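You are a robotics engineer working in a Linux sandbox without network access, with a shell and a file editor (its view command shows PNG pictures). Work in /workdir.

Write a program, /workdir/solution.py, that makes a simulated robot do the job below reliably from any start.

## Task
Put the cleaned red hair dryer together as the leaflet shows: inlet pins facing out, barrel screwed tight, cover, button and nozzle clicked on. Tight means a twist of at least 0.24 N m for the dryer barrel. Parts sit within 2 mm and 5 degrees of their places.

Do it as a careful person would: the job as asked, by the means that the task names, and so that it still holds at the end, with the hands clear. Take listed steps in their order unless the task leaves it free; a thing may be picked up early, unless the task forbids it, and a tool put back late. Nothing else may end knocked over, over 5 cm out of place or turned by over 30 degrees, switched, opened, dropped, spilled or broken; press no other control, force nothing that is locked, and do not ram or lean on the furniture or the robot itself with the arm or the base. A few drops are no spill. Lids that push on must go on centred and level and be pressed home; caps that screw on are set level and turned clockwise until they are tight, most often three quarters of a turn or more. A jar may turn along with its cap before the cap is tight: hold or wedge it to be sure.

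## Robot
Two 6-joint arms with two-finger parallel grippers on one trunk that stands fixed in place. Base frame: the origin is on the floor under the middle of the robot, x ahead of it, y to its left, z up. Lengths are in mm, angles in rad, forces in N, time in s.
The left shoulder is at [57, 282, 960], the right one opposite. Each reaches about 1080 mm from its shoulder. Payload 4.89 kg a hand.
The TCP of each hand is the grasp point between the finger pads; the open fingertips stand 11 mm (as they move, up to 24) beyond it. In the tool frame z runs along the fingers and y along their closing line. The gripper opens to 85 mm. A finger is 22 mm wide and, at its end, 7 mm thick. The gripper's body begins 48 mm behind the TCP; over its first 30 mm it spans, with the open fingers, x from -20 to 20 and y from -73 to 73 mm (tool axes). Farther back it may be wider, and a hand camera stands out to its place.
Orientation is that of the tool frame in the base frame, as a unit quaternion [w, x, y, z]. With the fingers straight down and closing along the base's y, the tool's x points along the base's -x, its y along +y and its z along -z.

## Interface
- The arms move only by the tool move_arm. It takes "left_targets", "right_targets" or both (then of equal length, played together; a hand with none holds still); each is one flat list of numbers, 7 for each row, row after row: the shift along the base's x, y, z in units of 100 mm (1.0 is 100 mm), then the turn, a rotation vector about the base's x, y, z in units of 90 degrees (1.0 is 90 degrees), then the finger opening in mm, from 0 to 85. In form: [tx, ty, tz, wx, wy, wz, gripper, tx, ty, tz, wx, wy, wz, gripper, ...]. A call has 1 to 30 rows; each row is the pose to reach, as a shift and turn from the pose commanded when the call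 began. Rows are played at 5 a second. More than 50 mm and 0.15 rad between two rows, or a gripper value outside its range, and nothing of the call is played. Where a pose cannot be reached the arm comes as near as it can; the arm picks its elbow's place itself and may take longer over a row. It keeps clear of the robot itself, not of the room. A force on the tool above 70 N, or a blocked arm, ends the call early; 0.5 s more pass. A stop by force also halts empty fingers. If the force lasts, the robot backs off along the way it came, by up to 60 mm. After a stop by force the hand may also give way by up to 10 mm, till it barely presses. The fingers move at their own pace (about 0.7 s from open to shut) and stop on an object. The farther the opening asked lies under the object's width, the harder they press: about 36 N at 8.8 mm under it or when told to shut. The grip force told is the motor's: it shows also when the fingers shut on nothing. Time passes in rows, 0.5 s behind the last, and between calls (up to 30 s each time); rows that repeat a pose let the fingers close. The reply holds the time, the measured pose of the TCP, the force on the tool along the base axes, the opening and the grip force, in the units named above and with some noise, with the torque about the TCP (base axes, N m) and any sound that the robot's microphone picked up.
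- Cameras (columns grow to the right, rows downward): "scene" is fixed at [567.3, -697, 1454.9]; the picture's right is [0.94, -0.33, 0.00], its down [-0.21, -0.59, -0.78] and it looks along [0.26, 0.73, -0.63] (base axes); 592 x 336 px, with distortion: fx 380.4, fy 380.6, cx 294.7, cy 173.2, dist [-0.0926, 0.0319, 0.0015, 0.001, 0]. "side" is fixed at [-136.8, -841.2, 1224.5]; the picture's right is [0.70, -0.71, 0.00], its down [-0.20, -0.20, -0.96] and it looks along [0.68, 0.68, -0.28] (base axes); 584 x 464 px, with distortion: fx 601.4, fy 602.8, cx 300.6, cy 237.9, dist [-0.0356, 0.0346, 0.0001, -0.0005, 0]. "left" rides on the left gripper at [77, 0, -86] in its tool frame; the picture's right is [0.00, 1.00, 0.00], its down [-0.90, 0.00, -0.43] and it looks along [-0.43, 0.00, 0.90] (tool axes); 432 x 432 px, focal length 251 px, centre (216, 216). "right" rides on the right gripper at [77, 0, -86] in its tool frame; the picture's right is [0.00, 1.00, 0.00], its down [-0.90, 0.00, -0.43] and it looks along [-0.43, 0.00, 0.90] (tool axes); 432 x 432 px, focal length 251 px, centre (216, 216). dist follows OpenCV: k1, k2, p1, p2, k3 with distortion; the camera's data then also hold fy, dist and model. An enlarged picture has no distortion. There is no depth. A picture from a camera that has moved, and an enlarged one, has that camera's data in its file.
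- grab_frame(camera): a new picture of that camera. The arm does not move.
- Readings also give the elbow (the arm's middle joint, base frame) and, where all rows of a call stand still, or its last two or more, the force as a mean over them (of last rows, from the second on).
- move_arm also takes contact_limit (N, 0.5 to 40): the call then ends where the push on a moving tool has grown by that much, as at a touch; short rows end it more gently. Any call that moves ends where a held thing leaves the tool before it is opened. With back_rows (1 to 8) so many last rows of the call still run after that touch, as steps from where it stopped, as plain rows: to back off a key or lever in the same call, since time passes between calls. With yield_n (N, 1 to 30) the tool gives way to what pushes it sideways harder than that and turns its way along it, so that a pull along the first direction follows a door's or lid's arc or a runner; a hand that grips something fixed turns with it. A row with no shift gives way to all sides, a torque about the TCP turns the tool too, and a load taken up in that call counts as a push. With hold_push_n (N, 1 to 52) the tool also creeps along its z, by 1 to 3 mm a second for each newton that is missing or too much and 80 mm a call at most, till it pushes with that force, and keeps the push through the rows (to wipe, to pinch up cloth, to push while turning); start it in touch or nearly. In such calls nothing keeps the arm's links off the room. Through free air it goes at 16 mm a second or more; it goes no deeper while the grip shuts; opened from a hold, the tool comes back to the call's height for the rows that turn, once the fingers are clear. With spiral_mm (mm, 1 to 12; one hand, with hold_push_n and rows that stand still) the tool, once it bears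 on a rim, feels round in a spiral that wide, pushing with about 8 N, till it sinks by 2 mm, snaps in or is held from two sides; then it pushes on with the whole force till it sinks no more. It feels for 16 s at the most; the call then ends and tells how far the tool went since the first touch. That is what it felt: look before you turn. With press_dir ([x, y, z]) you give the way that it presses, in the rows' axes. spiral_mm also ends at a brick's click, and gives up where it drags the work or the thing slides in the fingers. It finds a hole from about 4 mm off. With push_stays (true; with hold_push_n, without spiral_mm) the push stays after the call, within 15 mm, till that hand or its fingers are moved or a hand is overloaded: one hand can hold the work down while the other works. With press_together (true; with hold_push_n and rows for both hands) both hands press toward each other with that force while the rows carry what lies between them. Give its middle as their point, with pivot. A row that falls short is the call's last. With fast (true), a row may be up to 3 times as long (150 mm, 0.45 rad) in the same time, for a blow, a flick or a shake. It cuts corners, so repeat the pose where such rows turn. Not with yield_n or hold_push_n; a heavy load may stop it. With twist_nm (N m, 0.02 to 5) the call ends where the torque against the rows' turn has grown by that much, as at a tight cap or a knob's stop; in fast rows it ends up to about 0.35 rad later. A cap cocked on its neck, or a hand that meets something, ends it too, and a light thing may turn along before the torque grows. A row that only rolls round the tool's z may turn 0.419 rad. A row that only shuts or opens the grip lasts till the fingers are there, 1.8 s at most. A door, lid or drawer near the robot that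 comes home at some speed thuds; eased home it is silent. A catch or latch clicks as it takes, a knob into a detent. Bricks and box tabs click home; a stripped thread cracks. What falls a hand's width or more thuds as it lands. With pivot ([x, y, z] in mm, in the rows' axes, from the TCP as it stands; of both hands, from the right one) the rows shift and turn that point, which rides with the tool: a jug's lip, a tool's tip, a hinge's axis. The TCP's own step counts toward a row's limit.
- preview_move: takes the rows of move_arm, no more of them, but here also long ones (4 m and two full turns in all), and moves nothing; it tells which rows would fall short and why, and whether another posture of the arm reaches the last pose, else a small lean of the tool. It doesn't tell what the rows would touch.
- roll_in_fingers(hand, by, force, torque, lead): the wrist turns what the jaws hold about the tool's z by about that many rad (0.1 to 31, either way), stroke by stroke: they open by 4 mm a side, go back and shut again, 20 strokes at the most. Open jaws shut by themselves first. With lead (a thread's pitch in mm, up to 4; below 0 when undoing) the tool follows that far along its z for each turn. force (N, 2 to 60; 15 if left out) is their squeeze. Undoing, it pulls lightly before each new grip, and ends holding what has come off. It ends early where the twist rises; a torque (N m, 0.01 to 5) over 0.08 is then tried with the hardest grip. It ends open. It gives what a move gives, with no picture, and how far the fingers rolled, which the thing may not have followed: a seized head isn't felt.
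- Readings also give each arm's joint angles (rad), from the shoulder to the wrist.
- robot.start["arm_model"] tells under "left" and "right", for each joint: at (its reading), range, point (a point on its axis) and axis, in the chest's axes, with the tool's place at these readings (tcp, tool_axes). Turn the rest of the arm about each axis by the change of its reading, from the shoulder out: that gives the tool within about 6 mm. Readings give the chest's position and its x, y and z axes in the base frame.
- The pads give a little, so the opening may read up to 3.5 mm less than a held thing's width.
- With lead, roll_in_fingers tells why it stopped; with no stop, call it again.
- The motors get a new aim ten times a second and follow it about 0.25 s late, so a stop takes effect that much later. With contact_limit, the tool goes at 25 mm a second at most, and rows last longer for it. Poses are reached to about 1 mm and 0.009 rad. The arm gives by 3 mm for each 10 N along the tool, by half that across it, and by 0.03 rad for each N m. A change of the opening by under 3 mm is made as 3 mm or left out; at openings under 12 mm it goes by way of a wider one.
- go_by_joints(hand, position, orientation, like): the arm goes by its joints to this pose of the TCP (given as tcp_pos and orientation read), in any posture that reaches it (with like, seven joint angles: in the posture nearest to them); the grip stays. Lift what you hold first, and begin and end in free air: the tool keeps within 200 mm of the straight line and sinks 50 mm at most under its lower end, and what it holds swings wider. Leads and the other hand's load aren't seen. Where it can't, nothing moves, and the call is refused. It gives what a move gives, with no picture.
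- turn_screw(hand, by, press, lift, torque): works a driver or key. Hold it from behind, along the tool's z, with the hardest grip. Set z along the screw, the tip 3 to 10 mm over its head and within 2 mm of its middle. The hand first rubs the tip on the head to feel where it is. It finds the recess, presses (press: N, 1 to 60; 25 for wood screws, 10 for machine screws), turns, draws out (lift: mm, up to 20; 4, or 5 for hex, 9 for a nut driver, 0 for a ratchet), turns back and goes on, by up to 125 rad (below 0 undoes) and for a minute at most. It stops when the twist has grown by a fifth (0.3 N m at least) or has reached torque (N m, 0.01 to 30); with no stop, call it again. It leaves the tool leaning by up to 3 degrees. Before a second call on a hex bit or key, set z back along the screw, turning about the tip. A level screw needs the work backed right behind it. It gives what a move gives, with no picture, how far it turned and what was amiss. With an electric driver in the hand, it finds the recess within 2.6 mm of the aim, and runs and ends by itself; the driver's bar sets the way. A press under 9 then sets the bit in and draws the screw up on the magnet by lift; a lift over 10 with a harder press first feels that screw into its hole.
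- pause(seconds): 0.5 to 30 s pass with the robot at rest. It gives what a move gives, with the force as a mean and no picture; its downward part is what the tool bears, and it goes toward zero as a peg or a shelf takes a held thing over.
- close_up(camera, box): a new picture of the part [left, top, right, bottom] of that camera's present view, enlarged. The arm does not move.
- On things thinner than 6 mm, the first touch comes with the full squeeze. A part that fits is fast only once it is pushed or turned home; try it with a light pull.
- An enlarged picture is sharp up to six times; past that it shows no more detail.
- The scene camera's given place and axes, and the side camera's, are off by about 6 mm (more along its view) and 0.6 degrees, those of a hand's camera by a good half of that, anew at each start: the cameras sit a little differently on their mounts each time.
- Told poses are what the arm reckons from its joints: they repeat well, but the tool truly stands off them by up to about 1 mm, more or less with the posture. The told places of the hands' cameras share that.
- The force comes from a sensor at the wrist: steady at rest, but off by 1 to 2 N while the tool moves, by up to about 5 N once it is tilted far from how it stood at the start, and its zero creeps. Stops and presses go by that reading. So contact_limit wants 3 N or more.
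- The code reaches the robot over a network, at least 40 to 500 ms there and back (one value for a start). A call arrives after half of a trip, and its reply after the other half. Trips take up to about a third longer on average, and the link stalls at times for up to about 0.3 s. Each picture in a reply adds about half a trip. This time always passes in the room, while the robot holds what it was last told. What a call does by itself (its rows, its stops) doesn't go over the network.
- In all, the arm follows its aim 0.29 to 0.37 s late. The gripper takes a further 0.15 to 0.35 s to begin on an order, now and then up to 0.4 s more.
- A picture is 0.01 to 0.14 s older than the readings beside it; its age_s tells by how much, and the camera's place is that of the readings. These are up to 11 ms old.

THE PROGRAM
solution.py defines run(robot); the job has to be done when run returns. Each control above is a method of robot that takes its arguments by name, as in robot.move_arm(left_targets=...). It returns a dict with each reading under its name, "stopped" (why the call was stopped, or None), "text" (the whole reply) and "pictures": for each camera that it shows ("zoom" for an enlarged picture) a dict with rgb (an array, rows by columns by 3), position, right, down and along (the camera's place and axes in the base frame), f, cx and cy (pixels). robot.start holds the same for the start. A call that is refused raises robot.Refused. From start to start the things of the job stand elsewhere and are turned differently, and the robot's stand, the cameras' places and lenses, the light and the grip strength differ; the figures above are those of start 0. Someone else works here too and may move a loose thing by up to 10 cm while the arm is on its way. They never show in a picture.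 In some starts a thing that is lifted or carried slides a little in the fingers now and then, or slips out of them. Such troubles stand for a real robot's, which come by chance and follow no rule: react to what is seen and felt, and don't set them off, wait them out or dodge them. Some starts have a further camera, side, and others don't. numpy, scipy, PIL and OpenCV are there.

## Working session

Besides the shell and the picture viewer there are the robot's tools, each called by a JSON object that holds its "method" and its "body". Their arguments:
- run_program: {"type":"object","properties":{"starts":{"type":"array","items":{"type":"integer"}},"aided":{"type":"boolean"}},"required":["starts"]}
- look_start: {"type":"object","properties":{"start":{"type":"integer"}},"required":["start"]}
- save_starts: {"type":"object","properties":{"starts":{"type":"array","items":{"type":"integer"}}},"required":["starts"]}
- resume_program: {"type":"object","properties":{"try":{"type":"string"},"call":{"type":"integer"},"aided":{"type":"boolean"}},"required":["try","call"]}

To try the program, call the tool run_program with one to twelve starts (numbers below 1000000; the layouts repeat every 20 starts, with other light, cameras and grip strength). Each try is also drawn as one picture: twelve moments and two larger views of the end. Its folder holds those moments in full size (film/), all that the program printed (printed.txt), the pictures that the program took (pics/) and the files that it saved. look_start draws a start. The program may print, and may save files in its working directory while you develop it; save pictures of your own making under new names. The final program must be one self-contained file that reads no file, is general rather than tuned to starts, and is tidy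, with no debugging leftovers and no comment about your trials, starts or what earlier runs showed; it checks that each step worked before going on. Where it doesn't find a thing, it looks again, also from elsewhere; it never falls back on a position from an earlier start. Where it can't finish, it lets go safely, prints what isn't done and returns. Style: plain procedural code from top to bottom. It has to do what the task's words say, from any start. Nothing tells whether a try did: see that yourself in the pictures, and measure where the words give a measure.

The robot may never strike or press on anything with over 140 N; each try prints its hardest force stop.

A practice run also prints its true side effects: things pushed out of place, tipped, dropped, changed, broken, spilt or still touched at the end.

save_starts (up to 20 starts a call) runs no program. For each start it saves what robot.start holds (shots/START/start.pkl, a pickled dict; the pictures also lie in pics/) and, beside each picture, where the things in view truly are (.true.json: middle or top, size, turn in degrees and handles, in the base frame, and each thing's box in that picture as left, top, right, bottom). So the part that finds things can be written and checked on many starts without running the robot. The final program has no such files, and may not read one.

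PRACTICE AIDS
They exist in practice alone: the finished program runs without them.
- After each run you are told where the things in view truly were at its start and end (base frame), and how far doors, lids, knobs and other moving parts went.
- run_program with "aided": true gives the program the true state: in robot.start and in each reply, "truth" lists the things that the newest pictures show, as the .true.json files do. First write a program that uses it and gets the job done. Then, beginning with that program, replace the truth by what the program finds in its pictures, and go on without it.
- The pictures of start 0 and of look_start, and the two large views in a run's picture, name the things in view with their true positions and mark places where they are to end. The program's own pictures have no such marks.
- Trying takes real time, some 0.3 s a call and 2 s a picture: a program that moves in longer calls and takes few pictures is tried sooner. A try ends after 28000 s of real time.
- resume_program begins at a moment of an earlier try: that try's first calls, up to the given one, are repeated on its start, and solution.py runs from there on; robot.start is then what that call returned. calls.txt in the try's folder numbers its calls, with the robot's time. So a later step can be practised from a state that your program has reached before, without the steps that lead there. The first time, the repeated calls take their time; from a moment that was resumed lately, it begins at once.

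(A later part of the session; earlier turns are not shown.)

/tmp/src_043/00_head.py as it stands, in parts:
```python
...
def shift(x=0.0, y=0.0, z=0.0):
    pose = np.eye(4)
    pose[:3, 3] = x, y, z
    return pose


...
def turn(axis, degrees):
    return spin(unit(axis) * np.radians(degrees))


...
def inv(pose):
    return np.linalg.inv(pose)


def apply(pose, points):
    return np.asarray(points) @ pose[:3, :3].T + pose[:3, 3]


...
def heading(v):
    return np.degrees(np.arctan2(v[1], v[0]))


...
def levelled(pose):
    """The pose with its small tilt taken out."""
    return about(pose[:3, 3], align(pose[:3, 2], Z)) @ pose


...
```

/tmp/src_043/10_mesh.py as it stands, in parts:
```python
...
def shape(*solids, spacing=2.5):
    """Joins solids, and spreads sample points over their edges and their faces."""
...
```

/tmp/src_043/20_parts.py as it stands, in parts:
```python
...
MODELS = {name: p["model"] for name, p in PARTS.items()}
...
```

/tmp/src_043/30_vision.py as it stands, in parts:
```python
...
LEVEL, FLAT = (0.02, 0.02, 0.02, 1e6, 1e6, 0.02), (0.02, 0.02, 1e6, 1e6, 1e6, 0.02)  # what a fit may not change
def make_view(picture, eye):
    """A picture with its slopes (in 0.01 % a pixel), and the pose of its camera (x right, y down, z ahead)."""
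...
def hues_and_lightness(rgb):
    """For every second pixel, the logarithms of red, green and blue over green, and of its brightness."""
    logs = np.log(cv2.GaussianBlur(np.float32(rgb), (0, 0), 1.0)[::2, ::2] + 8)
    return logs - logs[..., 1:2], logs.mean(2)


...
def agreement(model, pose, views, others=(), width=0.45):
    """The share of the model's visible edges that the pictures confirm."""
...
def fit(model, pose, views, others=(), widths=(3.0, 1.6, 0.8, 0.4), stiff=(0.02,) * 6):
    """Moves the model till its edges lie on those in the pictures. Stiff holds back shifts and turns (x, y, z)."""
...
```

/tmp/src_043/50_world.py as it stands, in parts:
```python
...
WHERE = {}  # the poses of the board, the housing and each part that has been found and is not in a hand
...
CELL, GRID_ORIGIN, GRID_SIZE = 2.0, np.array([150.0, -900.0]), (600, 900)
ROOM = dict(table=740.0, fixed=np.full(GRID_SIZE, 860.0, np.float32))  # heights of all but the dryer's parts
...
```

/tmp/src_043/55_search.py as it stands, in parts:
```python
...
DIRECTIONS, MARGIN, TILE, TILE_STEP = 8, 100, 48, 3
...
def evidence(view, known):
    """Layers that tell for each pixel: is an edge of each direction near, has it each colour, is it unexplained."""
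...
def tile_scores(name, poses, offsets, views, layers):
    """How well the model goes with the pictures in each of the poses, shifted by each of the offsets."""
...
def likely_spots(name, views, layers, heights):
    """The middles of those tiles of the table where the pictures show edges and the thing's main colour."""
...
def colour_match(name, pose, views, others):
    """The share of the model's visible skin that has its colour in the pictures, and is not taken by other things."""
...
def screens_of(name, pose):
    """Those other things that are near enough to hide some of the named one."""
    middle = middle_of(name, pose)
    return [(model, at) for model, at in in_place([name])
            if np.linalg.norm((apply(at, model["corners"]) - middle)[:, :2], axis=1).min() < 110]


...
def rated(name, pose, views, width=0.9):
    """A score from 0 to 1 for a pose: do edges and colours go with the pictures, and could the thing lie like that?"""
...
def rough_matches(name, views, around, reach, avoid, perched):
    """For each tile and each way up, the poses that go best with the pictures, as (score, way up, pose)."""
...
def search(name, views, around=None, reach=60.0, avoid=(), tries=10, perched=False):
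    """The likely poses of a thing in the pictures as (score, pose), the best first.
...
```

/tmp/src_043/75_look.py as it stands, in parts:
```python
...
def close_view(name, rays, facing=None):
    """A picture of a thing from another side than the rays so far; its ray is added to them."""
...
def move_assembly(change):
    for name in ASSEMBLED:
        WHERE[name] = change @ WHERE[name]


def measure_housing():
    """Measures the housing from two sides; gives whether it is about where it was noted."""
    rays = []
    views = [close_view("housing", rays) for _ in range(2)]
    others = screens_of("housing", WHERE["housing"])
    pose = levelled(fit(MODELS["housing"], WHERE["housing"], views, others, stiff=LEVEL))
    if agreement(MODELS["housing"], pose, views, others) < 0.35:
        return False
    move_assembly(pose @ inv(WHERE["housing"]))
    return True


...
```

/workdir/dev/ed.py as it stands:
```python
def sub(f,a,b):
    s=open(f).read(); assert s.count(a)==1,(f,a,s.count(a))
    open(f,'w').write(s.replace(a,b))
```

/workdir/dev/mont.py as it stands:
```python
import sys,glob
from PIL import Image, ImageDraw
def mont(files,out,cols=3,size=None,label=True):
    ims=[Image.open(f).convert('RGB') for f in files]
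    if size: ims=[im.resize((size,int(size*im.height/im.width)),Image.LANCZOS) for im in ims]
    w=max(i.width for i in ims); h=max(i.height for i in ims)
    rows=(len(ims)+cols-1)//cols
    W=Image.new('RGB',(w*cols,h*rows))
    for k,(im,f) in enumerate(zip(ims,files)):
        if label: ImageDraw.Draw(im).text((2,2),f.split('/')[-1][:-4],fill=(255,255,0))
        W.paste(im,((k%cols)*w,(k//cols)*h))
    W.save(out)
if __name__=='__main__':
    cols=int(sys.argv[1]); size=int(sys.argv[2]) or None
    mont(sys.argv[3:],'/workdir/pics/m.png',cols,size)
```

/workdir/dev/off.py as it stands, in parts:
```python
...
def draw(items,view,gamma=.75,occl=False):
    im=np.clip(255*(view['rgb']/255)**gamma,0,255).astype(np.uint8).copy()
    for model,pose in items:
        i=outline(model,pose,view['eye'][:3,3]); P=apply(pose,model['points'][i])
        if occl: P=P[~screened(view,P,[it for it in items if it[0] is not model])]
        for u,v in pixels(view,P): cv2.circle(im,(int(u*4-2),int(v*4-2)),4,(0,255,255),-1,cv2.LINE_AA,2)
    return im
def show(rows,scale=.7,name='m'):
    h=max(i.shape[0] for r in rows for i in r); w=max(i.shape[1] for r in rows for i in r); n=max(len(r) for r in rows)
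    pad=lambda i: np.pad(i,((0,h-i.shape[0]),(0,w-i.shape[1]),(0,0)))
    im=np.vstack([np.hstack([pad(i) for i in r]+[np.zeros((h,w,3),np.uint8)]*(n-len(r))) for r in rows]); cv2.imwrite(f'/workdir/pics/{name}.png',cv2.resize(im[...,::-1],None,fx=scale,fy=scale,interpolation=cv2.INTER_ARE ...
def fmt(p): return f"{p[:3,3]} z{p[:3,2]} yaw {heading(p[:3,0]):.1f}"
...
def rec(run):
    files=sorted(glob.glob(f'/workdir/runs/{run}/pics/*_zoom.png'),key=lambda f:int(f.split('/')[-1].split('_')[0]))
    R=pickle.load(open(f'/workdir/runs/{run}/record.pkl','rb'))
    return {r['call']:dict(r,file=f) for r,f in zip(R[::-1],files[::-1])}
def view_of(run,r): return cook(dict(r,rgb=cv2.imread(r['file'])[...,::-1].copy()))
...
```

```bash
cd /workdir && grep -h 'measure_housing sees' runs/0[34]*/log.txt | awk '{print $NF}' | sort -n | tr '\n' ' '; echo; grep -H 'search housing' runs/0[34]*/log.txt | sed 's/log.txt.*search housing//' | awk '{print $NF}' | sort -n | tr '\n' ' '; echo; grep -c 'search housing' runs/0[34]*/log.txt | grep -v ':[01]$'; grep -n 'housing' runs/043_start387/log.txt | cut -c1-150; ls runs/043_start387/pics | head -30; cat src/55_search.py | sed -n 150,310p
```

```text
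0.19 0.36 0.36 0.44 0.44 0.45 0.46 0.47 0.47 0.48 0.48 0.48 0.49 0.5 0.5 0.5 0.51 0.51 0.51 0.52 0.52 0.52 0.52 0.52 0.53 0.53 0.53 0.53 0.53 0.53 0.53 0.53 0.53 0.53 0.54 0.54 0.54 0.54 0.54 0.54 0.55 0.55 0.55 0.55 0.55 0.55 0.55 0.55 0.56 0.56 0.56 0.56 0.56 0.56 0.56 0.56 0.57 0.57 0.57 0.57 0.58 0.59 0.59 0.59 0.59 0.59 0.6 0.6 0.61 0.61 
0.27 0.3 0.33 0.33 0.33 0.34 0.36 0.36 0.37 0.37 0.39 0.4 0.4 0.4 0.4 0.41 0.41 0.42 0.42 0.42 0.42 0.42 0.43 0.43 0.43 0.43 0.43 0.44 0.44 0.44 0.44 0.45 0.45 0.45 0.45 0.45 0.45 0.46 0.46 0.46 0.46 0.46 0.46 0.47 0.47 0.47 0.47 0.47 0.47 0.47 0.47 0.47 0.48 0.48 0.48 0.48 0.48 0.49 0.49 0.49 0.49 0.49 0.5 0.5 0.5 0.51 0.53 0.57 0.57 
runs/043_start387/log.txt:2
3: 17    20  search housing [ 787.6 -155.6  755.2] z[0.09 0.09 0.99] y89.0 0.27 
4: 22    34  measure_housing sees [ 790.  -152.2  750.9] z[-0. -0.  1.] y89.9 0.19
5: 28    42  search housing [790.6  73.7 750.8] z[0.   0.01 1.  ] y-101.1 0.33 
6: 32    52  measure_housing sees [790.3  74.6 751.8] z[0. 0. 1.] y-101.8 0.36
7: 32    52 housing [790.3  74.6 751.8] z[0. 0. 1.] y-101.8
135:451   734  measure_base sees housing [790.3  74.6 751.8] z[0. 0. 1.] y-101.8 False 0.13
137:454   736  measure_base sees housing [790.3  74.6 751.8] z[0. 0. 1.] y-101.8 False 0.1
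139:457   738  measure_base sees housing [790.3  74.6 751.8] z[0. 0. 1.] y-101.8 False 0.11
148:479   776  measure_housing sees [790.6  74.6 752.1] z[0. 0. 1.] y-102.0 0.36
149:479   776 housing [790.6  74.6 752.1] z[0. 0. 1.] y-102.0
173:526   859  measure_base sees housing [790.6  74.6 752.1] z[0. 0. 1.] y-102.0 False 0.11
175:529   861  measure_base sees housing [790.   73.7 752.1] z[0. 0. 1.] y-102.3 True 0.2
181:539   888  measure_base sees housing [790.   73.4 751.9] z[-0.  0.  1.] y-102.7 True 0.2
000_left.json
000_left.png
000_right.json
000_right.png
000_scene.json
000_scene.png
000_side.json
000_side.png
005_zoom.json
005_zoom.png
006_zoom.json
006_zoom.png
007_zoom.json
007_zoom.png
011_zoom.json
011_zoom.png
012_zoom.json
012_zoom.png
013_zoom.json
013_zoom.png
017_zoom.json
017_zoom.png
018_zoom.json
018_zoom.png
019_zoom.json
019_zoom.png
020_zoom.json
020_zoom.png
024_zoom.json
024_zoom.png
    return np.array([*resting_turns(name), *[centred(MODELS[name], pose) for pose in poses]])


def perched_poses(name, spot, offsets, heights):
    """Level by level, poses in which a part lies on or leans against the things near a spot, each with its offsets."""
    poses, skin = shift(spot[0], spot[1], ROOM["table"]) @ any_turns(name), MODELS[name]["skin"]
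    points = skin[::len(skin) // 60] @ poses[:, :3, :3].transpose(0, 2, 1) + poses[:, None, :3, 3]
    lifts = np.stack([np.sort(heights[cells(points + step)] - points[..., 2], axis=1)[:, -2] for step in offsets], 1)
    levels = np.round(np.maximum(lifts, 0) / 6)
    for level in np.unique(levels):
        rows = np.any(levels == level, axis=1)
        yield shift(z=6 * level) @ poses[rows], levels[rows] == level


def likely_spots(name, views, layers, heights):
    """The middles of those tiles of the table where the pictures show edges and the thing's main colour."""
    model, every = MODELS[name], slice(None, None, int(TILE / CELL))
    colour = max(COLOURS, key=lambda c: np.sum(model["skin_colours"] == c))
    spots = (grid_points() + (heights[..., None] + 20) * Z)[every, every].reshape(-1, 3)
    found, seen = np.zeros((2, len(spots)))
    for view, stack in zip(views, layers):
        uv = pixels(view, spots)
        size = TILE * view["f"] / np.linalg.norm(spots - view["eye"][:3, 3], axis=1) / 2
        edges = stack[:DIRECTIONS].max(0) > 110
        sums = cv2.integral((edges & (stack[DIRECTIONS + list(COLOURS).index(colour)] > 110)).astype(np.uint8))
        (u0, v0), (u1, v1) = (np.clip(layer_pixels(view, spots).T + sign * 0.75 * size, 0, len(edges)).astype(int)
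                              for sign in (-1, 1))
        found += in_picture(view, uv, -20) * (sums[v1, u1] - sums[v0, u1] - sums[v1, u0] + sums[v0, u0]) / size ** 2
        seen += in_picture(view, uv, 10)
    return spots[found > 0.02 * np.maximum(seen, 1)]


def colour_match(name, pose, views, others):
    """The share of the model's visible skin that has its colour in the pictures, and is not taken by other things."""
    matches, in_front = [0.0], name in PARTS and over_housing(middle_of(name, pose))
    for view in views:
        toward = np.round(3.5 * unit(apply(inv(pose), view["eye"][:3, 3]))).astype(int)
        points, _, colours = aspect(name, tuple(toward))
        points = apply(pose, points[64:])
        shows = ~screened(view, points, others)
        u, v = pixels(view, points[shows]).astype(int).T // 2
        layer = DIRECTIONS + np.array(colours)[shows]
        matches += list(view["layers"][layer, v, u] * (1 if in_front else 0.3 + 0.7 * view["unexplained"][v, u]))
    return np.mean(matches) / 255


def in_place(without=()):
    """The (model, pose) pairs of the things whose places are known."""
    return [(MODELS[name], pose) for name, pose in WHERE.items() if name not in without]


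def screens_of(name, pose):
    """Those other things that are near enough to hide some of the named one."""
    middle = middle_of(name, pose)
    return [(model, at) for model, at in in_place([name])
            if np.linalg.norm((apply(at, model["corners"]) - middle)[:, :2], axis=1).min() < 110]


def plausibility(name, pose, others, slack):
    """From 0 to 1: does the part stand free of the others, and rest on the ground or on them within slack mm?"""
    points, above = skin_of(name, pose)[::10], middle_of(name, pose) + 2000 * Z
    covered = [hidden(other, apply(inv(at), above), apply(inv(at), points)).mean() for other, at in others]
    gap = off_ground(MODELS[name], pose)
    if gap > 0 and others:
        near = cKDTree(np.concatenate([apply(at, other["skin"][::3]) for other, at in others]))
        gap = min(gap, near.query(points)[0].min())
    return (1 - max(covered, default=0)) / (1 + (gap / slack) ** 4)


def rated(name, pose, views, width=0.9):
    """A score from 0 to 1 for a pose: do edges and colours go with the pictures, and could the thing lie like that?"""
    others = screens_of(name, pose)
    score = agreement(MODELS[name], pose, views, others, width) * colour_match(name, pose, views, others) ** 0.5
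    if name in PARTS:
        score *= plausibility(name, pose, others, 2 + 6.5 * width)
    return score * (1 if pose[2, 2] > 0.8 else 0.9 if pose[2, 2] > -0.7 else 0.7) ** (width / 0.9) ** 2


def rough_matches(name, views, around, reach, avoid, perched):
    """For each tile and each way up, the poses that go best with the pictures, as (score, way up, pose)."""
    layers = [evidence(view, in_place([name, *ASSEMBLED * perched])) for view in views]
    steps = np.arange(TILE_STEP - TILE, TILE, 2 * TILE_STEP) / 2
    offsets = np.array([(x, y, 0) for x in steps for y in steps])
    table = np.full(GRID_SIZE, ROOM["table"])
    heights = height_map([name]) if "board" in WHERE else table
    taken = np.abs((ROOM["fixed"] if perched else heights) - table) > 45
    for up in np.arange(0, PARTS[name]["snug"] + 1, 8.5) if perched else ():  # in its seat, it is partly hidden
        seats = shift(z=up) @ np.array(seat_poses(name))
        yield 1.0, 9, seats[tile_scores(name, seats, np.zeros((1, 3)), views, layers).argmax()]
    tops = np.minimum(cv2.dilate(heights, disc(TILE / 2)), table + 150)
    for spot in likely_spots(name, views, layers, tops if perched else table):
        free = ~taken[cells(spot + offsets)]
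        for place in avoid:
            free &= np.linalg.norm((spot + offsets - place)[:, :2], axis=1) > 15
        if not free.any() or (around is not None and np.linalg.norm((spot - around)[:2]) > reach):
            continue
        for poses, allowed in perched_poses(name, spot, offsets, heights) if perched else [(tile_poses(name, spot), 1)]:
            scores = tile_scores(name, poses, offsets, views, layers) * free * allowed
            ways = np.round(poses[:, 2, :3] / 1.5) @ (1, 3, 9)
            for way in np.unique(ways):
                for k in np.argsort(-scores.max(1) * (ways == way))[:2]:
                    yield scores[k].max(), way, shift(*offsets[scores[k].argmax()]) @ poses[k]


def search(name, views, around=None, reach=60.0, avoid=(), tries=10, perched=False):
    """The likely poses of a thing in the pictures as (score, pose), the best first.

    It is sought within reach of a point and off the places to avoid; perched, also on top of other things and aslant.
    """
    model, found, tried = MODELS[name], [(0.0, None)], []
    hits = rough_matches(name, views, around, reach, avoid, perched)
    for score, way, pose in sorted(hits, key=lambda hit: -hit[0] * (1.15 if hit[1] == 9 else 1)):
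        middle = apply(pose, model["corners"].mean(0))
        if len(tried) == tries or score < 0.8 * found[0][0]:
            break
        if sum(w == way and np.linalg.norm(middle - m) < 20 for w, m in tried) < (3 if way == 9 else 2):
            tried.append((way, middle))
            near = [view for view in views if in_picture(view, pixels(view, middle), -10)]
            stiff = (0.02,) * 6 if perched else (0.02, 0.02, 8, 3, 3, 0.02)
            pose = fit(model, pose, near, screens_of(name, pose), (2.5, 1.6, 1.1, 0.8), stiff)
            found = sorted(found + [(rated(name, pose, near), pose)], key=lambda option: -option[0])
    return found


def cloth_heights(views):
    """The heights of what the pictures show as a large yellow heap, for each cell of the table."""
    points = grid_points()[::3, ::3]
    heights = np.zeros(points.shape[:2], np.float32)
    for height in range(0, 150, 10):
        shown, seen = np.zeros((2, *heights.shape))
        for view in views:
            uv = pixels(view, points + (ROOM["table"] + height) * Z)
            shown += sample(view["cloth"], uv / 2) * in_picture(view, uv)
            seen += in_picture(view, uv)
        heights[(shown > 0) & (shown == seen)] = ROOM["table"] + height + 10
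    from_rim = cv2.distanceTransform((heights > 0).astype(np.uint8), cv2.DIST_L2, 3) * 3 * CELL
    np.minimum(heights, ROOM["table"] + 15 + 1.7 * from_rim, out=heights)  # a heap has sloping sides
    return cv2.dilate(cv2.resize(heights, GRID_SIZE[::-1], interpolation=cv2.INTER_NEAREST), disc(6))


def map_room(views):
    """Measures the board and the leaflet, and notes the heights of all that must be left alone."""
    WHERE.pop("sheet", None)
    board, housing = MODELS["board"], in_place(["board"])
    WHERE["board"] = placed(levelled(fit(board, WHERE["housing"], views, housing, (3, 3, 2, 1.2, 0.7), FLAT)),
                            WHERE["housing"][:3, 3])
    for view in views:  # from so far off, each picture is a little out of line with the others
        view["eye"] = WHERE["board"] @ inv(fit(board, WHERE["board"], [view], housing, (3, 2, 1), FLAT)) @ view["eye"]
    points = grid_points()
    ROOM["fixed"] = ground(points).astype(np.float32)
    behind_board = apply(WHERE["board"], (*BOARD_MIDDLE + (0, BOARD_HALF[1] + 100), 0))
    score, sheet = search("leaflet", views, behind_board, 200)[0]
    if score < 0.2:
        raise Trouble("the leaflet is not seen")
    WHERE["sheet"] = sheet
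    along, across, _ = (apply(inv(WHERE["board"]), points) - (*BOARD_MIDDLE, 0)).transpose(2, 0, 1)
    ROOM["fixed"] = np.maximum(ROOM["fixed"], cloth_heights(views))
    ROOM["fixed"][along < -BOARD_HALF[0] - TO_WALL] = 2000
    ROOM["fixed"][across < -BOARD_HALF[1] - TO_TABLE_EDGE] -= 50
```

```bash
cd /workdir && sed -n 1,150p src/55_search.py; python3 dev/mont.py 4 330 runs/043_start387/pics/0{17,18,19,20}_zoom.png runs/043_start387/o0[23]*_pre.jpg runs/043_start387/o479_pre.jpg runs/043_start387/o47*_pre.jpg 2>&1 | tail -1; ls runs/043_start387/o0[0-3]*
```

```text
# ---------------------------------------------------------------- searching pictures for things

# log(red / green) and log(blue / green) less the table's, each with its spread; and lightness against the surroundings
COLOURS = dict(red=(0.71, 0.25, -0.14, 0.2, -3, 3), green=(-0.52, 0.18, -0.26, 0.17, -3, 3),
               blue=(-0.4, 0.22, 0.46, 0.24, -3, 3), yellow=(0.17, 0.15, -0.85, 0.35, -3, 3),
               black=(0, 0.13, 0.06, 0.21, -3, -0.6), grey=(0.01, 0.11, 0.03, 0.17, -0.9, -0.1),
               tan=(0.09, 0.09, -0.11, 0.11, -1.1, -0.1), white=(-0.02, 0.08, 0.1, 0.1, 0, 3),
               paper=(-0.03, 0.15, 0.1, 0.15, -0.3, 3))
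DIRECTIONS, MARGIN, TILE, TILE_STEP = 8, 100, 48, 3


def layer_pixels(view, points):
    """Where the points lie in a view's layers, which have half its size and a margin."""
    return pixels(view, points) / 2 + MARGIN


def colour_layers(view, pixel):
    """For each colour, how well each pixel goes with it; pixel is the size of one on the table."""
    (hues, light), scale = hues_and_lightness(view["rgb"]), min(1.0, pixel / 2.5)
    grey = cv2.resize(view["rgb"].mean(2).astype(np.uint8), None, fx=scale, fy=scale, interpolation=cv2.INTER_AREA)
    light = light - np.log(cv2.resize(cv2.medianBlur(grey, 71), light.shape[::-1]).astype(np.float32) + 8)
    u, _, v = np.float32(hues - view["tint"]).transpose(2, 0, 1)
    return {name: np.exp(-0.5 * (((u - u0) / du) ** 2 + ((v - v0) / dv) ** 2) ** 2
                         - 0.5 * ((light - np.clip(light, dark, bright)) / 0.2) ** 2)
            for name, (u0, du, v0, dv, dark, bright) in COLOURS.items()}


def cloth_mask(yellow, pixel):
    """The pixels of yellow patches too large to be a part."""
    mask = cv2.morphologyEx((yellow > 0.3).astype(np.uint8), cv2.MORPH_CLOSE, disc(9 / pixel))
    _, labels, stats, _ = cv2.connectedComponentsWithStats(cv2.morphologyEx(mask, cv2.MORPH_OPEN, disc(6 / pixel)))
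    return ((labels > 0) & (stats[labels, cv2.CC_STAT_AREA] > (60 / pixel) ** 2)).astype(np.uint8)


def unexplained(view, known):
    """The pixels that show neither the gripper, nor the cloth, nor any of the known (model, pose) pairs."""
    mask = 1 - view["cloth"]
    for model, pose in list(view["screens"]) + list(known):
        corners = apply(pose, model["faces"])
        corners = corners[apply(inv(view["eye"]), corners)[..., 2].min(1) > 15]
        for triangle in (pixels(view, corners) / 2).astype(np.int32):
            cv2.fillConvexPoly(mask, triangle, 0)
    return cv2.erode(mask, np.ones((3, 3), np.uint8))


def evidence(view, known):
    """Layers that tell for each pixel: is an edge of each direction near, has it each colour, is it unexplained."""
    if "layers" not in view:
        pixel = (view["eye"][2, 3] - ROOM["table"]) / max(0.5, -view["eye"][2, 2]) / view["f"]
        near = disc(CELL * max(1, 2.2 / pixel))
        edges = []
        for a in np.arange(DIRECTIONS) * np.pi / DIRECTIONS:
            slopes = (cv2.addWeighted(view["gx"], np.cos(b), view["gy"], np.sin(b), 0, dtype=cv2.CV_32F)
                      for b in (a, a + np.pi / 2))
            along, across = (np.sqrt(np.einsum("ijk,ijk->ij", slope, slope)) for slope in slopes)
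            clean = np.maximum(0, across - 1.5 * along - 1.5 * view["grain"])
            edges.append(cv2.GaussianBlur(cv2.dilate(clean / (clean + 300), near), (0, 0), 1.0)[::2, ::2].copy())
        colours = colour_layers(view, pixel)
        view["cloth"] = cloth_mask(colours["yellow"], 2 * pixel)
        view["layers"] = (255 * np.array(edges + list(colours.values()) + [np.ones_like(edges[0])])).astype(np.uint8)
    view["unexplained"] = unexplained(view, known)
    return np.pad(view["layers"] * view["unexplained"], ((0, 0), (MARGIN, MARGIN), (MARGIN, MARGIN)))


@lru_cache(None)
def aspect(name, direction):
    """An even choice of what shows of a model from a direction: edge points, their tangents, skin points, colours."""
    model, eye = MODELS[name], unit(direction) * 2000
    edge = outline(model, np.eye(4), eye)
    length = np.cumsum(model["length"][edge] * np.linalg.norm(np.cross(model["tangents"][edge], unit(eye)), axis=1))
    edge = edge[np.searchsorted(length, (np.arange(64) + 0.5) / 64 * length[-1])]
    facing = np.maximum(0, model["skin_normals"] @ unit(eye))
    skin = np.random.default_rng(0).choice(len(facing), 200, p=facing / facing.sum())
    skin = np.resize(skin[~hidden(model, eye, model["skin"][skin] + 0.3 * model["skin_normals"][skin])], 20)
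    colours = [list(COLOURS).index(colour) for colour in model["skin_colours"][skin]]
    return np.concatenate([model["points"][edge], model["skin"][skin]]), model["tangents"][edge], colours


def tile_scores(name, poses, offsets, views, layers):
    """How well the model goes with the pictures in each of the poses, shifted by each of the offsets."""
    sums = np.zeros((4, len(poses), len(offsets)), np.float32)
    middle = apply(poses[0], MODELS[name]["corners"].mean(0))
    for view, stack in zip(views, layers):
        if not in_picture(view, pixels(view, middle), -25):
            continue
        toward = np.round(3.5 * unit(view["eye"][:3, 3] - middle) @ poses[:, :3, :3]).astype(int)
        points, tangents, colours = (np.array(a) for a in zip(*[aspect(name, tuple(d)) for d in toward]))
        turned = poses[:, :3, :3].transpose(0, 2, 1)
        points = points @ turned + poses[:, None, :3, 3]
        uv = layer_pixels(view, points)
        along = layer_pixels(view, points[:, :64] + tangents @ turned) - uv[:, :64]
        direction = np.round(np.arctan2(along[..., 1], along[..., 0]) * DIRECTIONS / np.pi).astype(int) % DIRECTIONS
        plane, row = stack[0].size, stack.shape[2]
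        at = np.clip(uv, 0, row - 1).astype(int) @ (1, row)
        steps = np.round(layer_pixels(view, middle + offsets) - layer_pixels(view, middle)).astype(int) @ (1, row)
        lookups = (at[:, :64] + plane * direction, at[:, :64:4] + plane * (len(stack) - 1),
                   at[:, 64:] + plane * (DIRECTIONS + colours), at[:, 64::2] + plane * (len(stack) - 1))
        for total, index in zip(sums, lookups):
            for k in range(0, len(poses), 100):
                values = stack.take(index[k:k + 100, :, None] + steps, mode="clip")
                total[k:k + 100] += values.sum(1, np.uint16) / (255 * index.shape[1])
    return sums[0] / (sums[1] + 0.5) * np.minimum(1, sums[2] / (sums[3] + 0.1))


def centred(model, pose):
    """The pose shifted till the model stands over the origin, with its foot at zero."""
    corners = apply(pose, model["corners"])
    low, high = corners.min(0), corners.max(0)
    return shift(*-(low + high)[:2] / 2, -low[2]) @ pose


@lru_cache(None)
def resting_turns(name):
    """The model in all its ways of resting and at close headings, centred over the origin with its foot at zero."""
    model, poses = MODELS[name], []
    for rest in PARTS[name]["rests"] if name in PARTS else [np.eye(4)]:
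        pose = centred(model, rest)
        span = PARTS[name]["repeat"] if name in PARTS and abs(rest[2, 2]) > 0.99 else 360
        radius = max(20, np.linalg.norm(apply(pose, model["corners"])[:, :2], axis=1).max())
        count = int(np.radians(span) * radius / 7) + 1
        poses += [turn(Z, k * span / count) @ pose for k in range(count)]
    return np.array(poses)


def tile_poses(name, spot):
    """The poses that a thing may have near a spot: on the table, on the board, or leaning on the board's edge."""
    turns, on_table = resting_turns(name), shift(spot[0], spot[1], ROOM["table"])
    if name == "housing":
        return shift(z=BOARD_THICKNESS) @ on_table @ turns
    if name == "leaflet":
        return on_table @ turns[turns[:, :3, 0] @ WHERE["board"][:3, 1] > 0.9]
    beyond = board_distance(spot)
    heights = [0] * int(beyond.max() > -TILE / 2) + [BOARD_THICKNESS] * int(beyond.max() < TILE / 2)
    poses = [shift(z=height) @ on_table @ turns for height in heights]
    for k in (0, 1):
        if -TILE * 0.7 < beyond[k] < TILE * 1.2 and beyond[1 - k] < TILE:
            outward = WHERE["board"][:3, k] * np.sign(apply(inv(WHERE["board"]), spot)[k] - BOARD_MIDDLE[k])
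            upright = turns[turns[:, 2, 2] > 0.99]
            poses += [shift(z=7) @ on_table @ turn(np.cross(Z, outward), lean) @ upright for lean in (12, 23)]
    return np.concatenate(poses)


@lru_cache(None)
def any_turns(name):
    """The part in its ways of resting and in many other orientations, centred over the origin with its foot at zero."""
    poses = np.tile(np.eye(4), (400 + 10 * int(PARTS[name]["repeat"]), 1, 1))
    poses[:, :3, :3] = Rotation.random(len(poses), 0).as_matrix()
    return np.array([*resting_turns(name), *[centred(MODELS[name], pose) for pose in poses]])
FileNotFoundError: [Errno 2] No such file or directory: 'runs/043_start387/o479_pre.jpg'
runs/043_start387/o020_pre.jpg
runs/043_start387/o030_pre.jpg
```

View /workdir/pics/m.png

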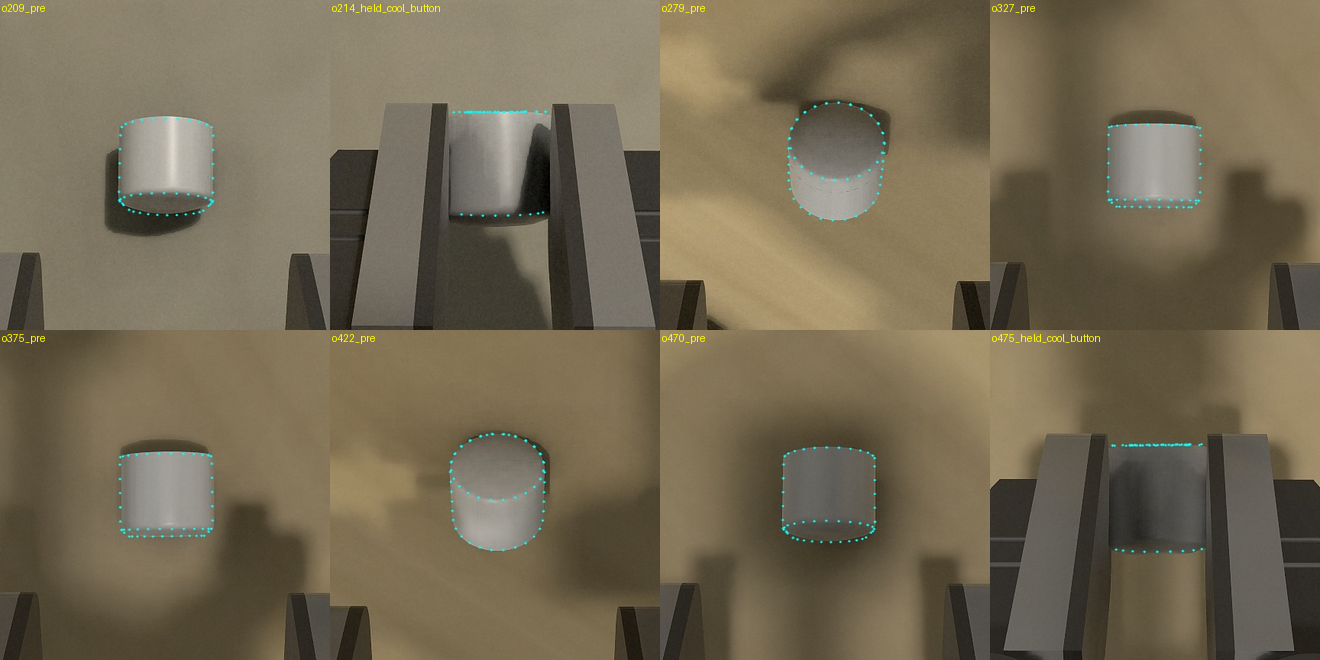

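```bash
cd /workdir && cat > /tmp/t6.py <<'E'
exec(open('/workdir/dev/off.py').read())
def joined(run,R,calls):
    q=[view_of(run,R[c]) for c in calls]; first=q[0]
    rgb=np.vstack([np.hstack([v['rgb'] for v in row]) for row in (q[:2],q[2:])])
    view=make_view(dict(rgb=rgb,f=first['f'],cx=first['centre'][0],cy=first['centre'][1]),first['eye'])
    seam=slice(len(rgb)//2-3,len(rgb)//2+3); view['gx'][:,seam]=view['gy'][seam]=0
    view['tint']=np.median(hues_and_lightness(rgb)[0],(0,1))
    return dict(view,screens=first['screens'])
if __name__=='__main__':
    run='043_start387'; R=rec(run); cs=sorted(R); print(cs[:22])
    ims=[]
    for calls in (cs[6:10],cs[12:16]):
        WHERE.clear(); ROOM['table']=R[calls[0]]['table']; v=joined(run,R,calls)
        f=search('housing',[v])
        for s,p in f[:6]:
            if p is not None: print(round(s,2),fmt(p))
        true=shift(790,75,752)@turn(Z,-90); p=fit(MODELS['housing'],true,[v],(),(2.5,1.6,1.1,0.8),(0.02,0.02,8,3,3,0.02)); print('true',fmt(p),rated('housing',p,[v]),agreement(MODELS['housing'],p,[v],(),0.9))
        ims.append(draw([(MODELS['housing'],f[0][1])],v))
    vs=[view_of(run,R[c]) for c in cs[16:18]]; p0=R[cs[16]]['WHERE']['housing']
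    for yaw in range(-24,25,4):
        p=levelled(fit(MODELS['housing'],p0@turn(Z,yaw),vs,(),stiff=LEVEL)); print(yaw,fmt(p),round(agreement(MODELS['housing'],p,vs),2))
    show([ims,[cv2.resize(draw([(MODELS['housing'],p0)],v),ims[0].shape[:2]) for v in vs]],1100/2/ims[0].shape[0])
E
python3 /tmp/t6.py
```

```text
[4, 5, 6, 9, 10, 11, 14, 15, 16, 17, 20, 22, 25, 26, 27, 28, 30, 32, 34, 35, 36, 37]
0.27 [ 787.57 -155.59  755.24] z[0.09 0.09 0.99] yaw 89.0
true [789.98  74.98 752.32] z[-0. -0.  1.] yaw -89.9 0.47523563784945505 0.7037459501855521
0.33 [790.55  73.73 750.75] z[0.   0.01 1.  ] yaw -101.1
0.29 [797.35  66.76 752.03] z[-0.08  0.08  0.99] yaw -102.5
true [790.08  74.66 751.84] z[ 0. -0.  1.] yaw -90.0 0.3392734782728592 0.7149917217762016
-24 [790.34  74.56 751.85] z[0. 0. 1.] yaw -124.1 0.33
-20 [790.34  74.57 751.86] z[ 0. -0.  1.] yaw -120.9 0.33
-16 [790.34  74.57 751.85] z[0. 0. 1.] yaw -115.5 0.34
-12 [790.33  74.56 751.86] z[ 0. -0.  1.] yaw -113.1 0.34
-8 [790.33  74.57 751.86] z[0. 0. 1.] yaw -108.0 0.35
-4 [790.33  74.57 751.86] z[-0. -0.  1.] yaw -104.4 0.35
0 [790.34  74.58 751.85] z[0. 0. 1.] yaw -101.8 0.36
4 [790.33  74.57 751.86] z[0. 0. 1.] yaw -96.6 0.37
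8 [790.36  74.51 751.82] z[-0.  0.  1.] yaw -89.9 0.57
12 [790.36  74.51 751.82] z[-0.  0.  1.] yaw -89.9 0.57
16 [790.36  74.51 751.82] z[-0.  0.  1.] yaw -89.9 0.57
20 [790.34  74.57 751.87] z[0. 0. 1.] yaw -81.3 0.38
24 [790.33  74.56 751.86] z[ 0. -0.  1.] yaw -77.0 0.35
```

View /workdir/pics/m.png

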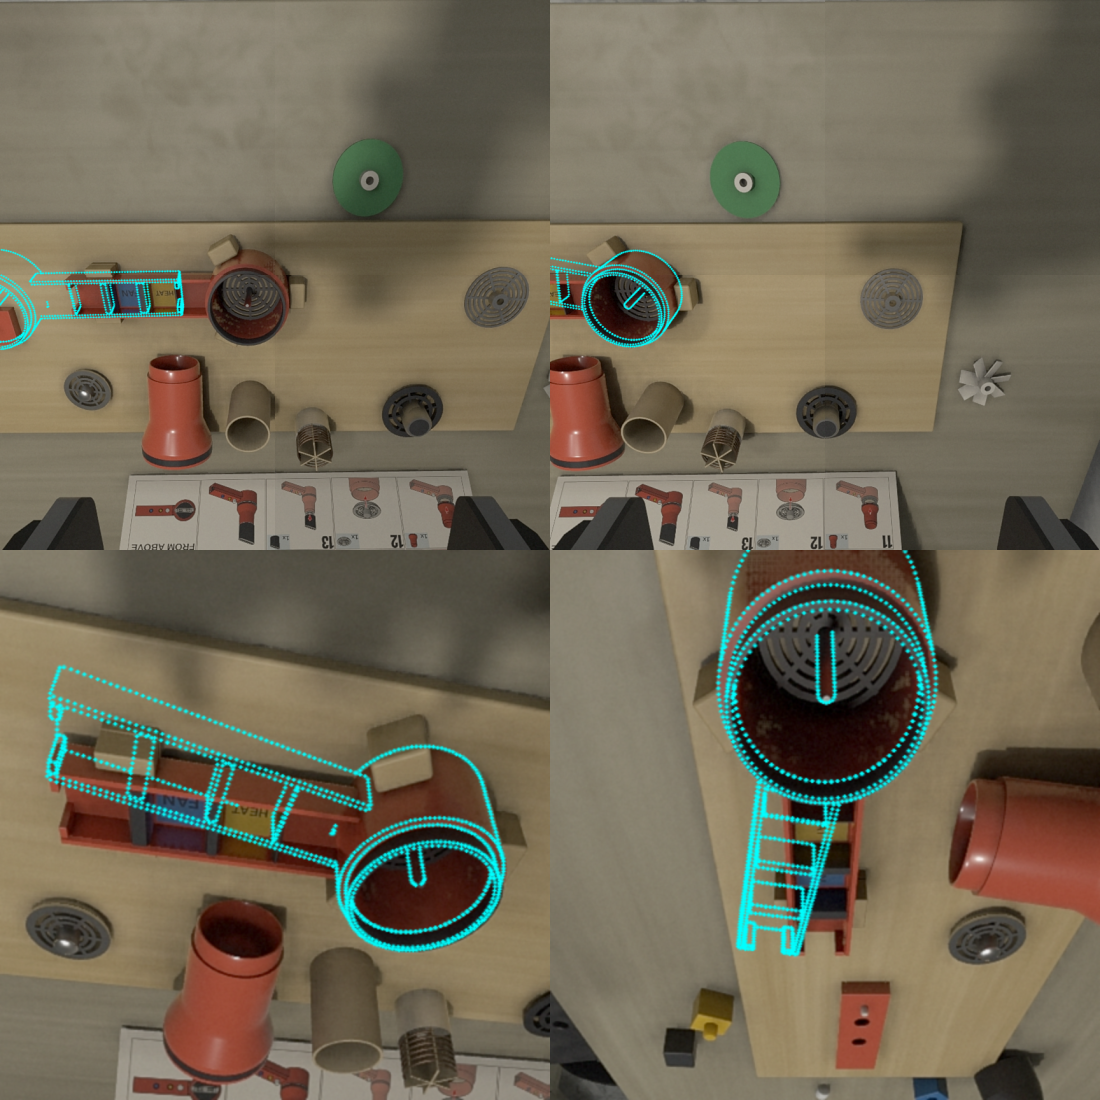

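```bash
cd /workdir && cat > /tmp/t7.py <<'E'
__name__='x'
exec(open('/tmp/t6.py').read())
run='043_start387'; R=rec(run); cs=sorted(R); calls=cs[6:10]
WHERE.clear(); ROOM['table']=R[calls[0]]['table']; v=joined(run,R,calls); print(ROOM['table'])
hits=sorted(rough_matches('housing',[v],None,60,(),False),key=lambda h:-h[0])
for s,w,p in hits[:12]: print(round(float(s),2),fmt(p))
true=shift(790,75,752)@turn(Z,-90); mid=apply(true,MODELS['housing']['corners'].mean(0)); print(mid)
layers=[evidence(v,[])]
print('spots',likely_spots('housing',[v],layers,np.full(GRID_SIZE,ROOM['table']))[:,:2].tolist())
print(tile_scores('housing',np.array([true]),np.zeros((1,3)),[v],layers), colour_match('housing',true,[v],[]))
cv2.imwrite('/workdir/pics/m.png',np.hstack([v['rgb'][::2,::2,::-1],cv2.cvtColor(v['layers'][DIRECTIONS],cv2.COLOR_GRAY2BGR)]))
E
python3 /tmp/t7.py
```

```text
740.0
0.21 [ 795.83 -150.85  752.  ] z[0. 0. 1.] yaw 93.9
0.21 [795.83  71.85 752.  ] z[0. 0. 1.] yaw -93.9
0.2 [800.15  74.41 752.  ] z[0. 0. 1.] yaw -97.8
0.2 [796.62  75.12 752.  ] z[0. 0. 1.] yaw -35.2
0.19 [792.12  73.71 752.  ] z[0. 0. 1.] yaw -27.4
0.18 [791.24  71.49 752.  ] z[0. 0. 1.] yaw -31.3
0.17 [936.65  -5.63 752.  ] z[0. 0. 1.] yaw 164.3
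0.17 [793.62  69.12 752.  ] z[0. 0. 1.] yaw -35.2
0.17 [940.67  -1.42 752.  ] z[0. 0. 1.] yaw 168.3
0.17 [793.43  75.76 752.  ] z[0. 0. 1.] yaw -50.9
0.16 [ 784.17 -156.85  752.  ] z[0. 0. 1.] yaw 86.1
0.15 [1012.67  -37.42  752.  ] z[0. 0. 1.] yaw 168.3
[790.    54.74 782.24]
spots [[775.0, -83.0], [775.0, -35.0], [775.0, 13.0], [775.0, 61.0], [775.0, 109.0], [823.0, -179.0], [823.0, -131.0], [823.0, -83.0], [823.0, -35.0], [823.0, 13.0], [823.0, 61.0], [823.0, 109.0], [871.0, -179.0], [871.0, -35.0], [871.0, 13.0], [871.0, 61.0], [871.0, 109.0], [919.0, -35.0], [919.0, 13.0], [967.0, -83.0], [967.0, -35.0], [967.0, 13.0], [1015.0, -83.0], [1015.0, -35.0], [1015.0, 13.0], [1015.0, 61.0], [1063.0, -83.0], [1063.0, -35.0], [1063.0, 13.0], [1063.0, 61.0], [1063.0, 301.0], [1111.0, -83.0], [1111.0, -35.0], [1111.0, 61.0], [1111.0, 253.0], [1111.0, 301.0], [1111.0, 349.0], [1159.0, 301.0]]
[[0.25]] 0.44799253034547154
```

View /workdir/pics/m.png

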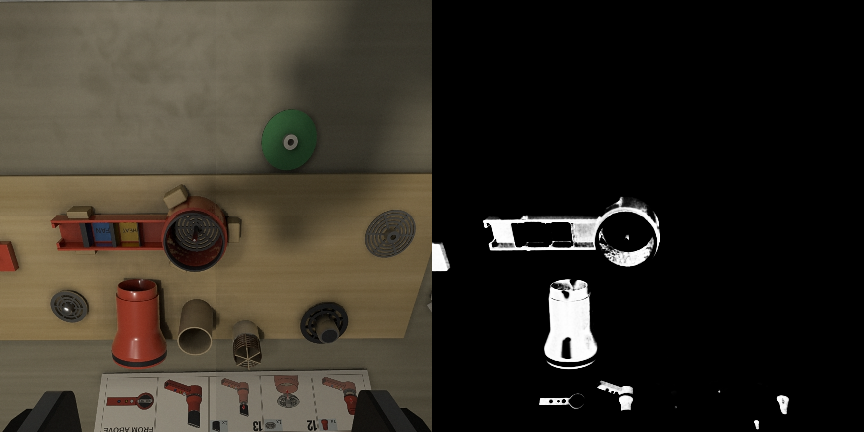

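```bash
cd /workdir && python3 - <<'E'
exec(open('dev/ed.py').read())
sub('src/55_search.py','if len(tried) == tries or score < 0.8 * found[0][0]:','if len(tried) == tries or (len(tried) > 2 and score < 0.8 * found[0][0]):')
sub('src/75_look.py','''    rays = []
    views = [close_view("housing", rays) for _ in range(2)]
    others = screens_of("housing", WHERE["housing"])
    pose = levelled(fit(MODELS["housing"], WHERE["housing"], views, others, stiff=LEVEL))
    if agreement(MODELS["housing"], pose, views, others) < 0.35:
        return False
    move_assembly(pose @ inv(WHERE["housing"]))
    return True
''','''    model, noted, rays = MODELS["housing"], WHERE["housing"], []
    views = [close_view("housing", rays) for _ in range(2)]
    others = screens_of("housing", noted)
    poses = [levelled(fit(model, noted @ turn(Z, yaw), views, others, stiff=LEVEL)) for yaw in range(-30, 31, 5)]
    scores = [agreement(model, pose, views, others) for pose in poses]
    if max(scores) < max(0.35, np.median(scores) + 0.06):  # its round body matches at any heading, its handle at one
        return False
    move_assembly(poses[np.argmax(scores)] @ inv(noted))
    return True
''')
E
cat > /tmp/t8.py <<'E'
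__name__='x'
exec(open('/tmp/t6.py').read())
for f in sorted(glob.glob('/workdir/runs/0[34]*/record.pkl'))[::-1]:
    run=f.split('/')[-2]
    if int(run[:3]) not in (35,38,39,41,42,43): continue
    R=rec(run); cs=sorted(R)
    if cs[0]>8: continue
    WHERE.clear(); ROOM['table']=740.; v=joined(run,R,cs[6:10]); t=time.time()
    s,p=search('housing',[v])[0]; t=time.time()-t
    vs=[view_of(run,R[c]) for c in cs[10:12]]; model=MODELS['housing']; noted=R[cs[10]]['WHERE']['housing']
    poses = [levelled(fit(model, noted @ turn(Z, yaw), vs, (), stiff=LEVEL)) for yaw in range(-30, 31, 5)]
    sc=[agreement(model,q,vs) for q in poses]
    print(run[4:],'search %.2f y%.0f %.0f'%(s,p[1,3],heading(p[:3,0])),'| %.2f med %.2f yaw %.1f'%(max(sc),np.median(sc),heading(poses[np.argmax(sc)][:3,0])),flush=True)
E
timeout 570 python3 /tmp/t8.py | paste - - | cut -c1-150; ls runs/043_start364 | grep -v '^o\|^ck'
```

```text
start407 search 0.47 y75 -90 | 0.59 med 0.36 yaw -90.0	start404 search 0.43 y126 -90 | 0.57 med 0.34 yaw -89.9
start387 search 0.47 y75 -90 | 0.19 med 0.06 yaw 89.9	start384 search 0.47 y124 -90 | 0.54 med 0.34 yaw -90.1
start367 search 0.45 y76 -90 | 0.56 med 0.35 yaw -90.1	start364 search 0.44 y126 -90 | 0.51 med 0.32 yaw -90.0
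start356 search 0.47 y175 -90 | 0.45 med 0.28 yaw -90.1	start355 search 0.43 y76 -91 | 0.54 med 0.34 yaw -90.0
start354 search 0.57 y175 -90 | 0.61 med 0.37 yaw -90.0	start353 search 0.50 y75 -90 | 0.59 med 0.36 yaw -90.0
start352 search 0.45 y176 -90 | 0.46 med 0.31 yaw -89.8	start351 search 0.51 y174 -90 | 0.52 med 0.32 yaw -90.1
start350 search 0.48 y177 -90 | 0.47 med 0.31 yaw -89.7	start349 search 0.44 y73 -90 | 0.55 med 0.35 yaw -90.2
start348 search 0.49 y175 -90 | 0.56 med 0.34 yaw -90.0	start347 search 0.47 y73 -90 | 0.60 med 0.36 yaw -90.1
start346 search 0.46 y74 -90 | 0.56 med 0.34 yaw -90.1	start345 search 0.50 y126 -90 | 0.51 med 0.33 yaw -90.0
start344 search 0.49 y126 -90 | 0.57 med 0.36 yaw -90.0	start343 search 0.43 y75 -90 | 0.47 med 0.31 yaw -89.9
start342 search 0.41 y75 -90 | 0.44 med 0.30 yaw -90.0	start341 search 0.47 y125 -90 | 0.52 med 0.33 yaw -90.2
start340 search 0.46 y175 -90 | 0.53 med 0.33 yaw -89.9	start338 search 0.45 y173 -90 | 0.53 med 0.32 yaw -90.0
start339 search 0.44 y125 -90 | 0.55 med 0.32 yaw -90.0	start338 search 0.49 y174 -90 | 0.50 med 0.30 yaw -90.1
start336 search 0.48 y176 -90 | 0.54 med 0.34 yaw -89.9	start335 search 0.45 y75 -90 | 0.59 med 0.37 yaw -89.9
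start334 search 0.53 y174 -90 | 0.61 med 0.37 yaw -90.0	start333 search 0.42 y75 -90 | 0.55 med 0.34 yaw -90.0
start332 search 0.57 y174 -90 | 0.60 med 0.37 yaw -90.1	start331 search 0.40 y175 -91 | 0.54 med 0.33 yaw -89.9
start337 search 0.42 y125 -90 | 0.54 med 0.34 yaw -90.0	start330 search 0.48 y176 -90 | 0.48 med 0.30 yaw -90.1
start329 search 0.40 y75 -91 | 0.53 med 0.35 yaw -90.0	start328 search 0.50 y175 -90 | 0.53 med 0.33 yaw -90.1
start323 search 0.46 y75 -90 | 0.57 med 0.35 yaw -90.0	start322 search 0.37 y75 -91 | 0.56 med 0.34 yaw -90.0
start321 search 0.44 y126 -90 | 0.50 med 0.32 yaw -90.0	start320 search 0.47 y177 -90 | 0.52 med 0.33 yaw -89.9
start327 search 0.42 y76 -90 | 0.53 med 0.34 yaw -90.0	start326 search 0.42 y75 -90 | 0.55 med 0.35 yaw -90.1
start325 search 0.47 y124 -90 | 0.52 med 0.33 yaw -90.0	start324 search 0.41 y125 -90 | 0.54 med 0.34 yaw -89.9
start318 search 0.47 y176 -90 | 0.44 med 0.28 yaw -89.9	start317 search 0.48 y125 -90 | 0.53 med 0.33 yaw -90.0
start316 search 0.46 y174 -90 | 0.53 med 0.31 yaw -90.0	start313 search 0.45 y75 -90 | 0.59 med 0.35 yaw -90.0
calls.txt
film
film.png
log.txt
pics
printed.txt
record.pkl
solution.py
```

```bash
cd /workdir && ls runs/043_start364/film | tr '\n' ' '; tail -32 runs/043_start364/log.txt | head -20 | cut -c1-170; tail -24 runs/043_start364/calls.txt | cut -c1-200; python3 dev/mont.py 3 420 runs/043_start364/o545_* runs/043_start364/o551_* runs/043_start364/o552_*
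```

```text
00_0s.png 01_38s.png 02_72s.png 03_148s.png 04_219s.png 05_311s.png 06_494s.png 07_685s.png 08_899s.png 09_1056s.png 10_1234s.png 11_1428s.png 504  1271   feel 4.0 short 0.1  F [ 1.1 -0.3  0.6]
506  1275  stand down
507  1275   held [ 2.2  0.1 35.1] z[-0.17 -0.01 -0.99] y-169.5 moved [-0.4  0.1 -0.4] 0.3 sure 0.54 w 13.7
510  1286   held [ 2.   0.1 35.2] z[-0.17 -0.01 -0.99] y-169.4 moved [-0.2  0.   0.2] 0.1 sure 0.5 w 13.7
511  1291   feel 4.0 short 2.3 [ 191.11 -108.69  -13.26] F [ 1.  -0.3  0.5]
513  1295 == front grille
518  1304  pose front grille [682.4 -67.  739.5] z[ 0. -0.  1.] y18.4 0.61
518  1304  take front grille left w 14 open 28 tool [682.4 -67.  773.6] z[-0.  0. -1.] y148.4 rest None cost 0.1
522  1318   take sees [682.5 -65.9 740.2] z[0. 0. 1.] y18.5 0.68
524  1322   feel 4.0 short 0.0  F [ 0.2 -0.5  0.4]
528  1332  held [-0.3  0.1 34.7] z[ 0.   -0.01 -1.  ] y130.1 moved [-0.9  0.1  0.6] 0.5 sure 0.65 w 13.7
529  1332  measure_base sees dryer barrel [789.4 126.  800.4] z[-0. -0.  1.] y0.5 True 0.65
531  1338  feel 4.0 short 2.2 [  0.17   0.76 143.19] F [-0.1  0.   0.6]
536  1347   feel 4.0 short 4.6  F [ 0.2 -0.5  1. ]
537  1348  touch 0 excess -0.4
537  1348 == dryer nozzle
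542  1359  pose dryer nozzle [675.4  58.1 739.7] z[0. 0. 1.] y20.2 0.65
542  1359  take dryer nozzle left w 56.4 open 70.4 tool [675.4  58.1 771.6] z[-0. -0. -1.] y-159.8 rest None cost 0.5
545  1366   take sees [675.4  58.3 739.6] z[ 0. -0.  1.] y20.2 0.64
547  1371   feel 4.0 short 0.1  F [ 0.3 -0.5  0.4]
550 1382.4 s move_arm
551 1382.7 s close_up
552 1384.0 s close_up
553 1386.5 s move_arm
554 1389.6 s move_arm
555 1392.8 s move_arm
556 1394.2 s move_arm
557 1396.6 s move_arm
558 1399.5 s move_arm
559 1401.3 s move_arm
560 1403.2 s move_arm
561 1405.3 s move_arm
562 1406.5 s move_arm
563 1407.8 s move_arm
564 1409.6 s move_arm
565 1411.8 s move_arm
566 1414.8 s move_arm
567 1416.2 s move_arm
568 1417.7 s move_arm
569 1419.9 s move_arm
570 1421.3 s move_arm
571 1422.7 s move_arm
572 1426.8 s move_arm
573 1428.1 s move_arm
```

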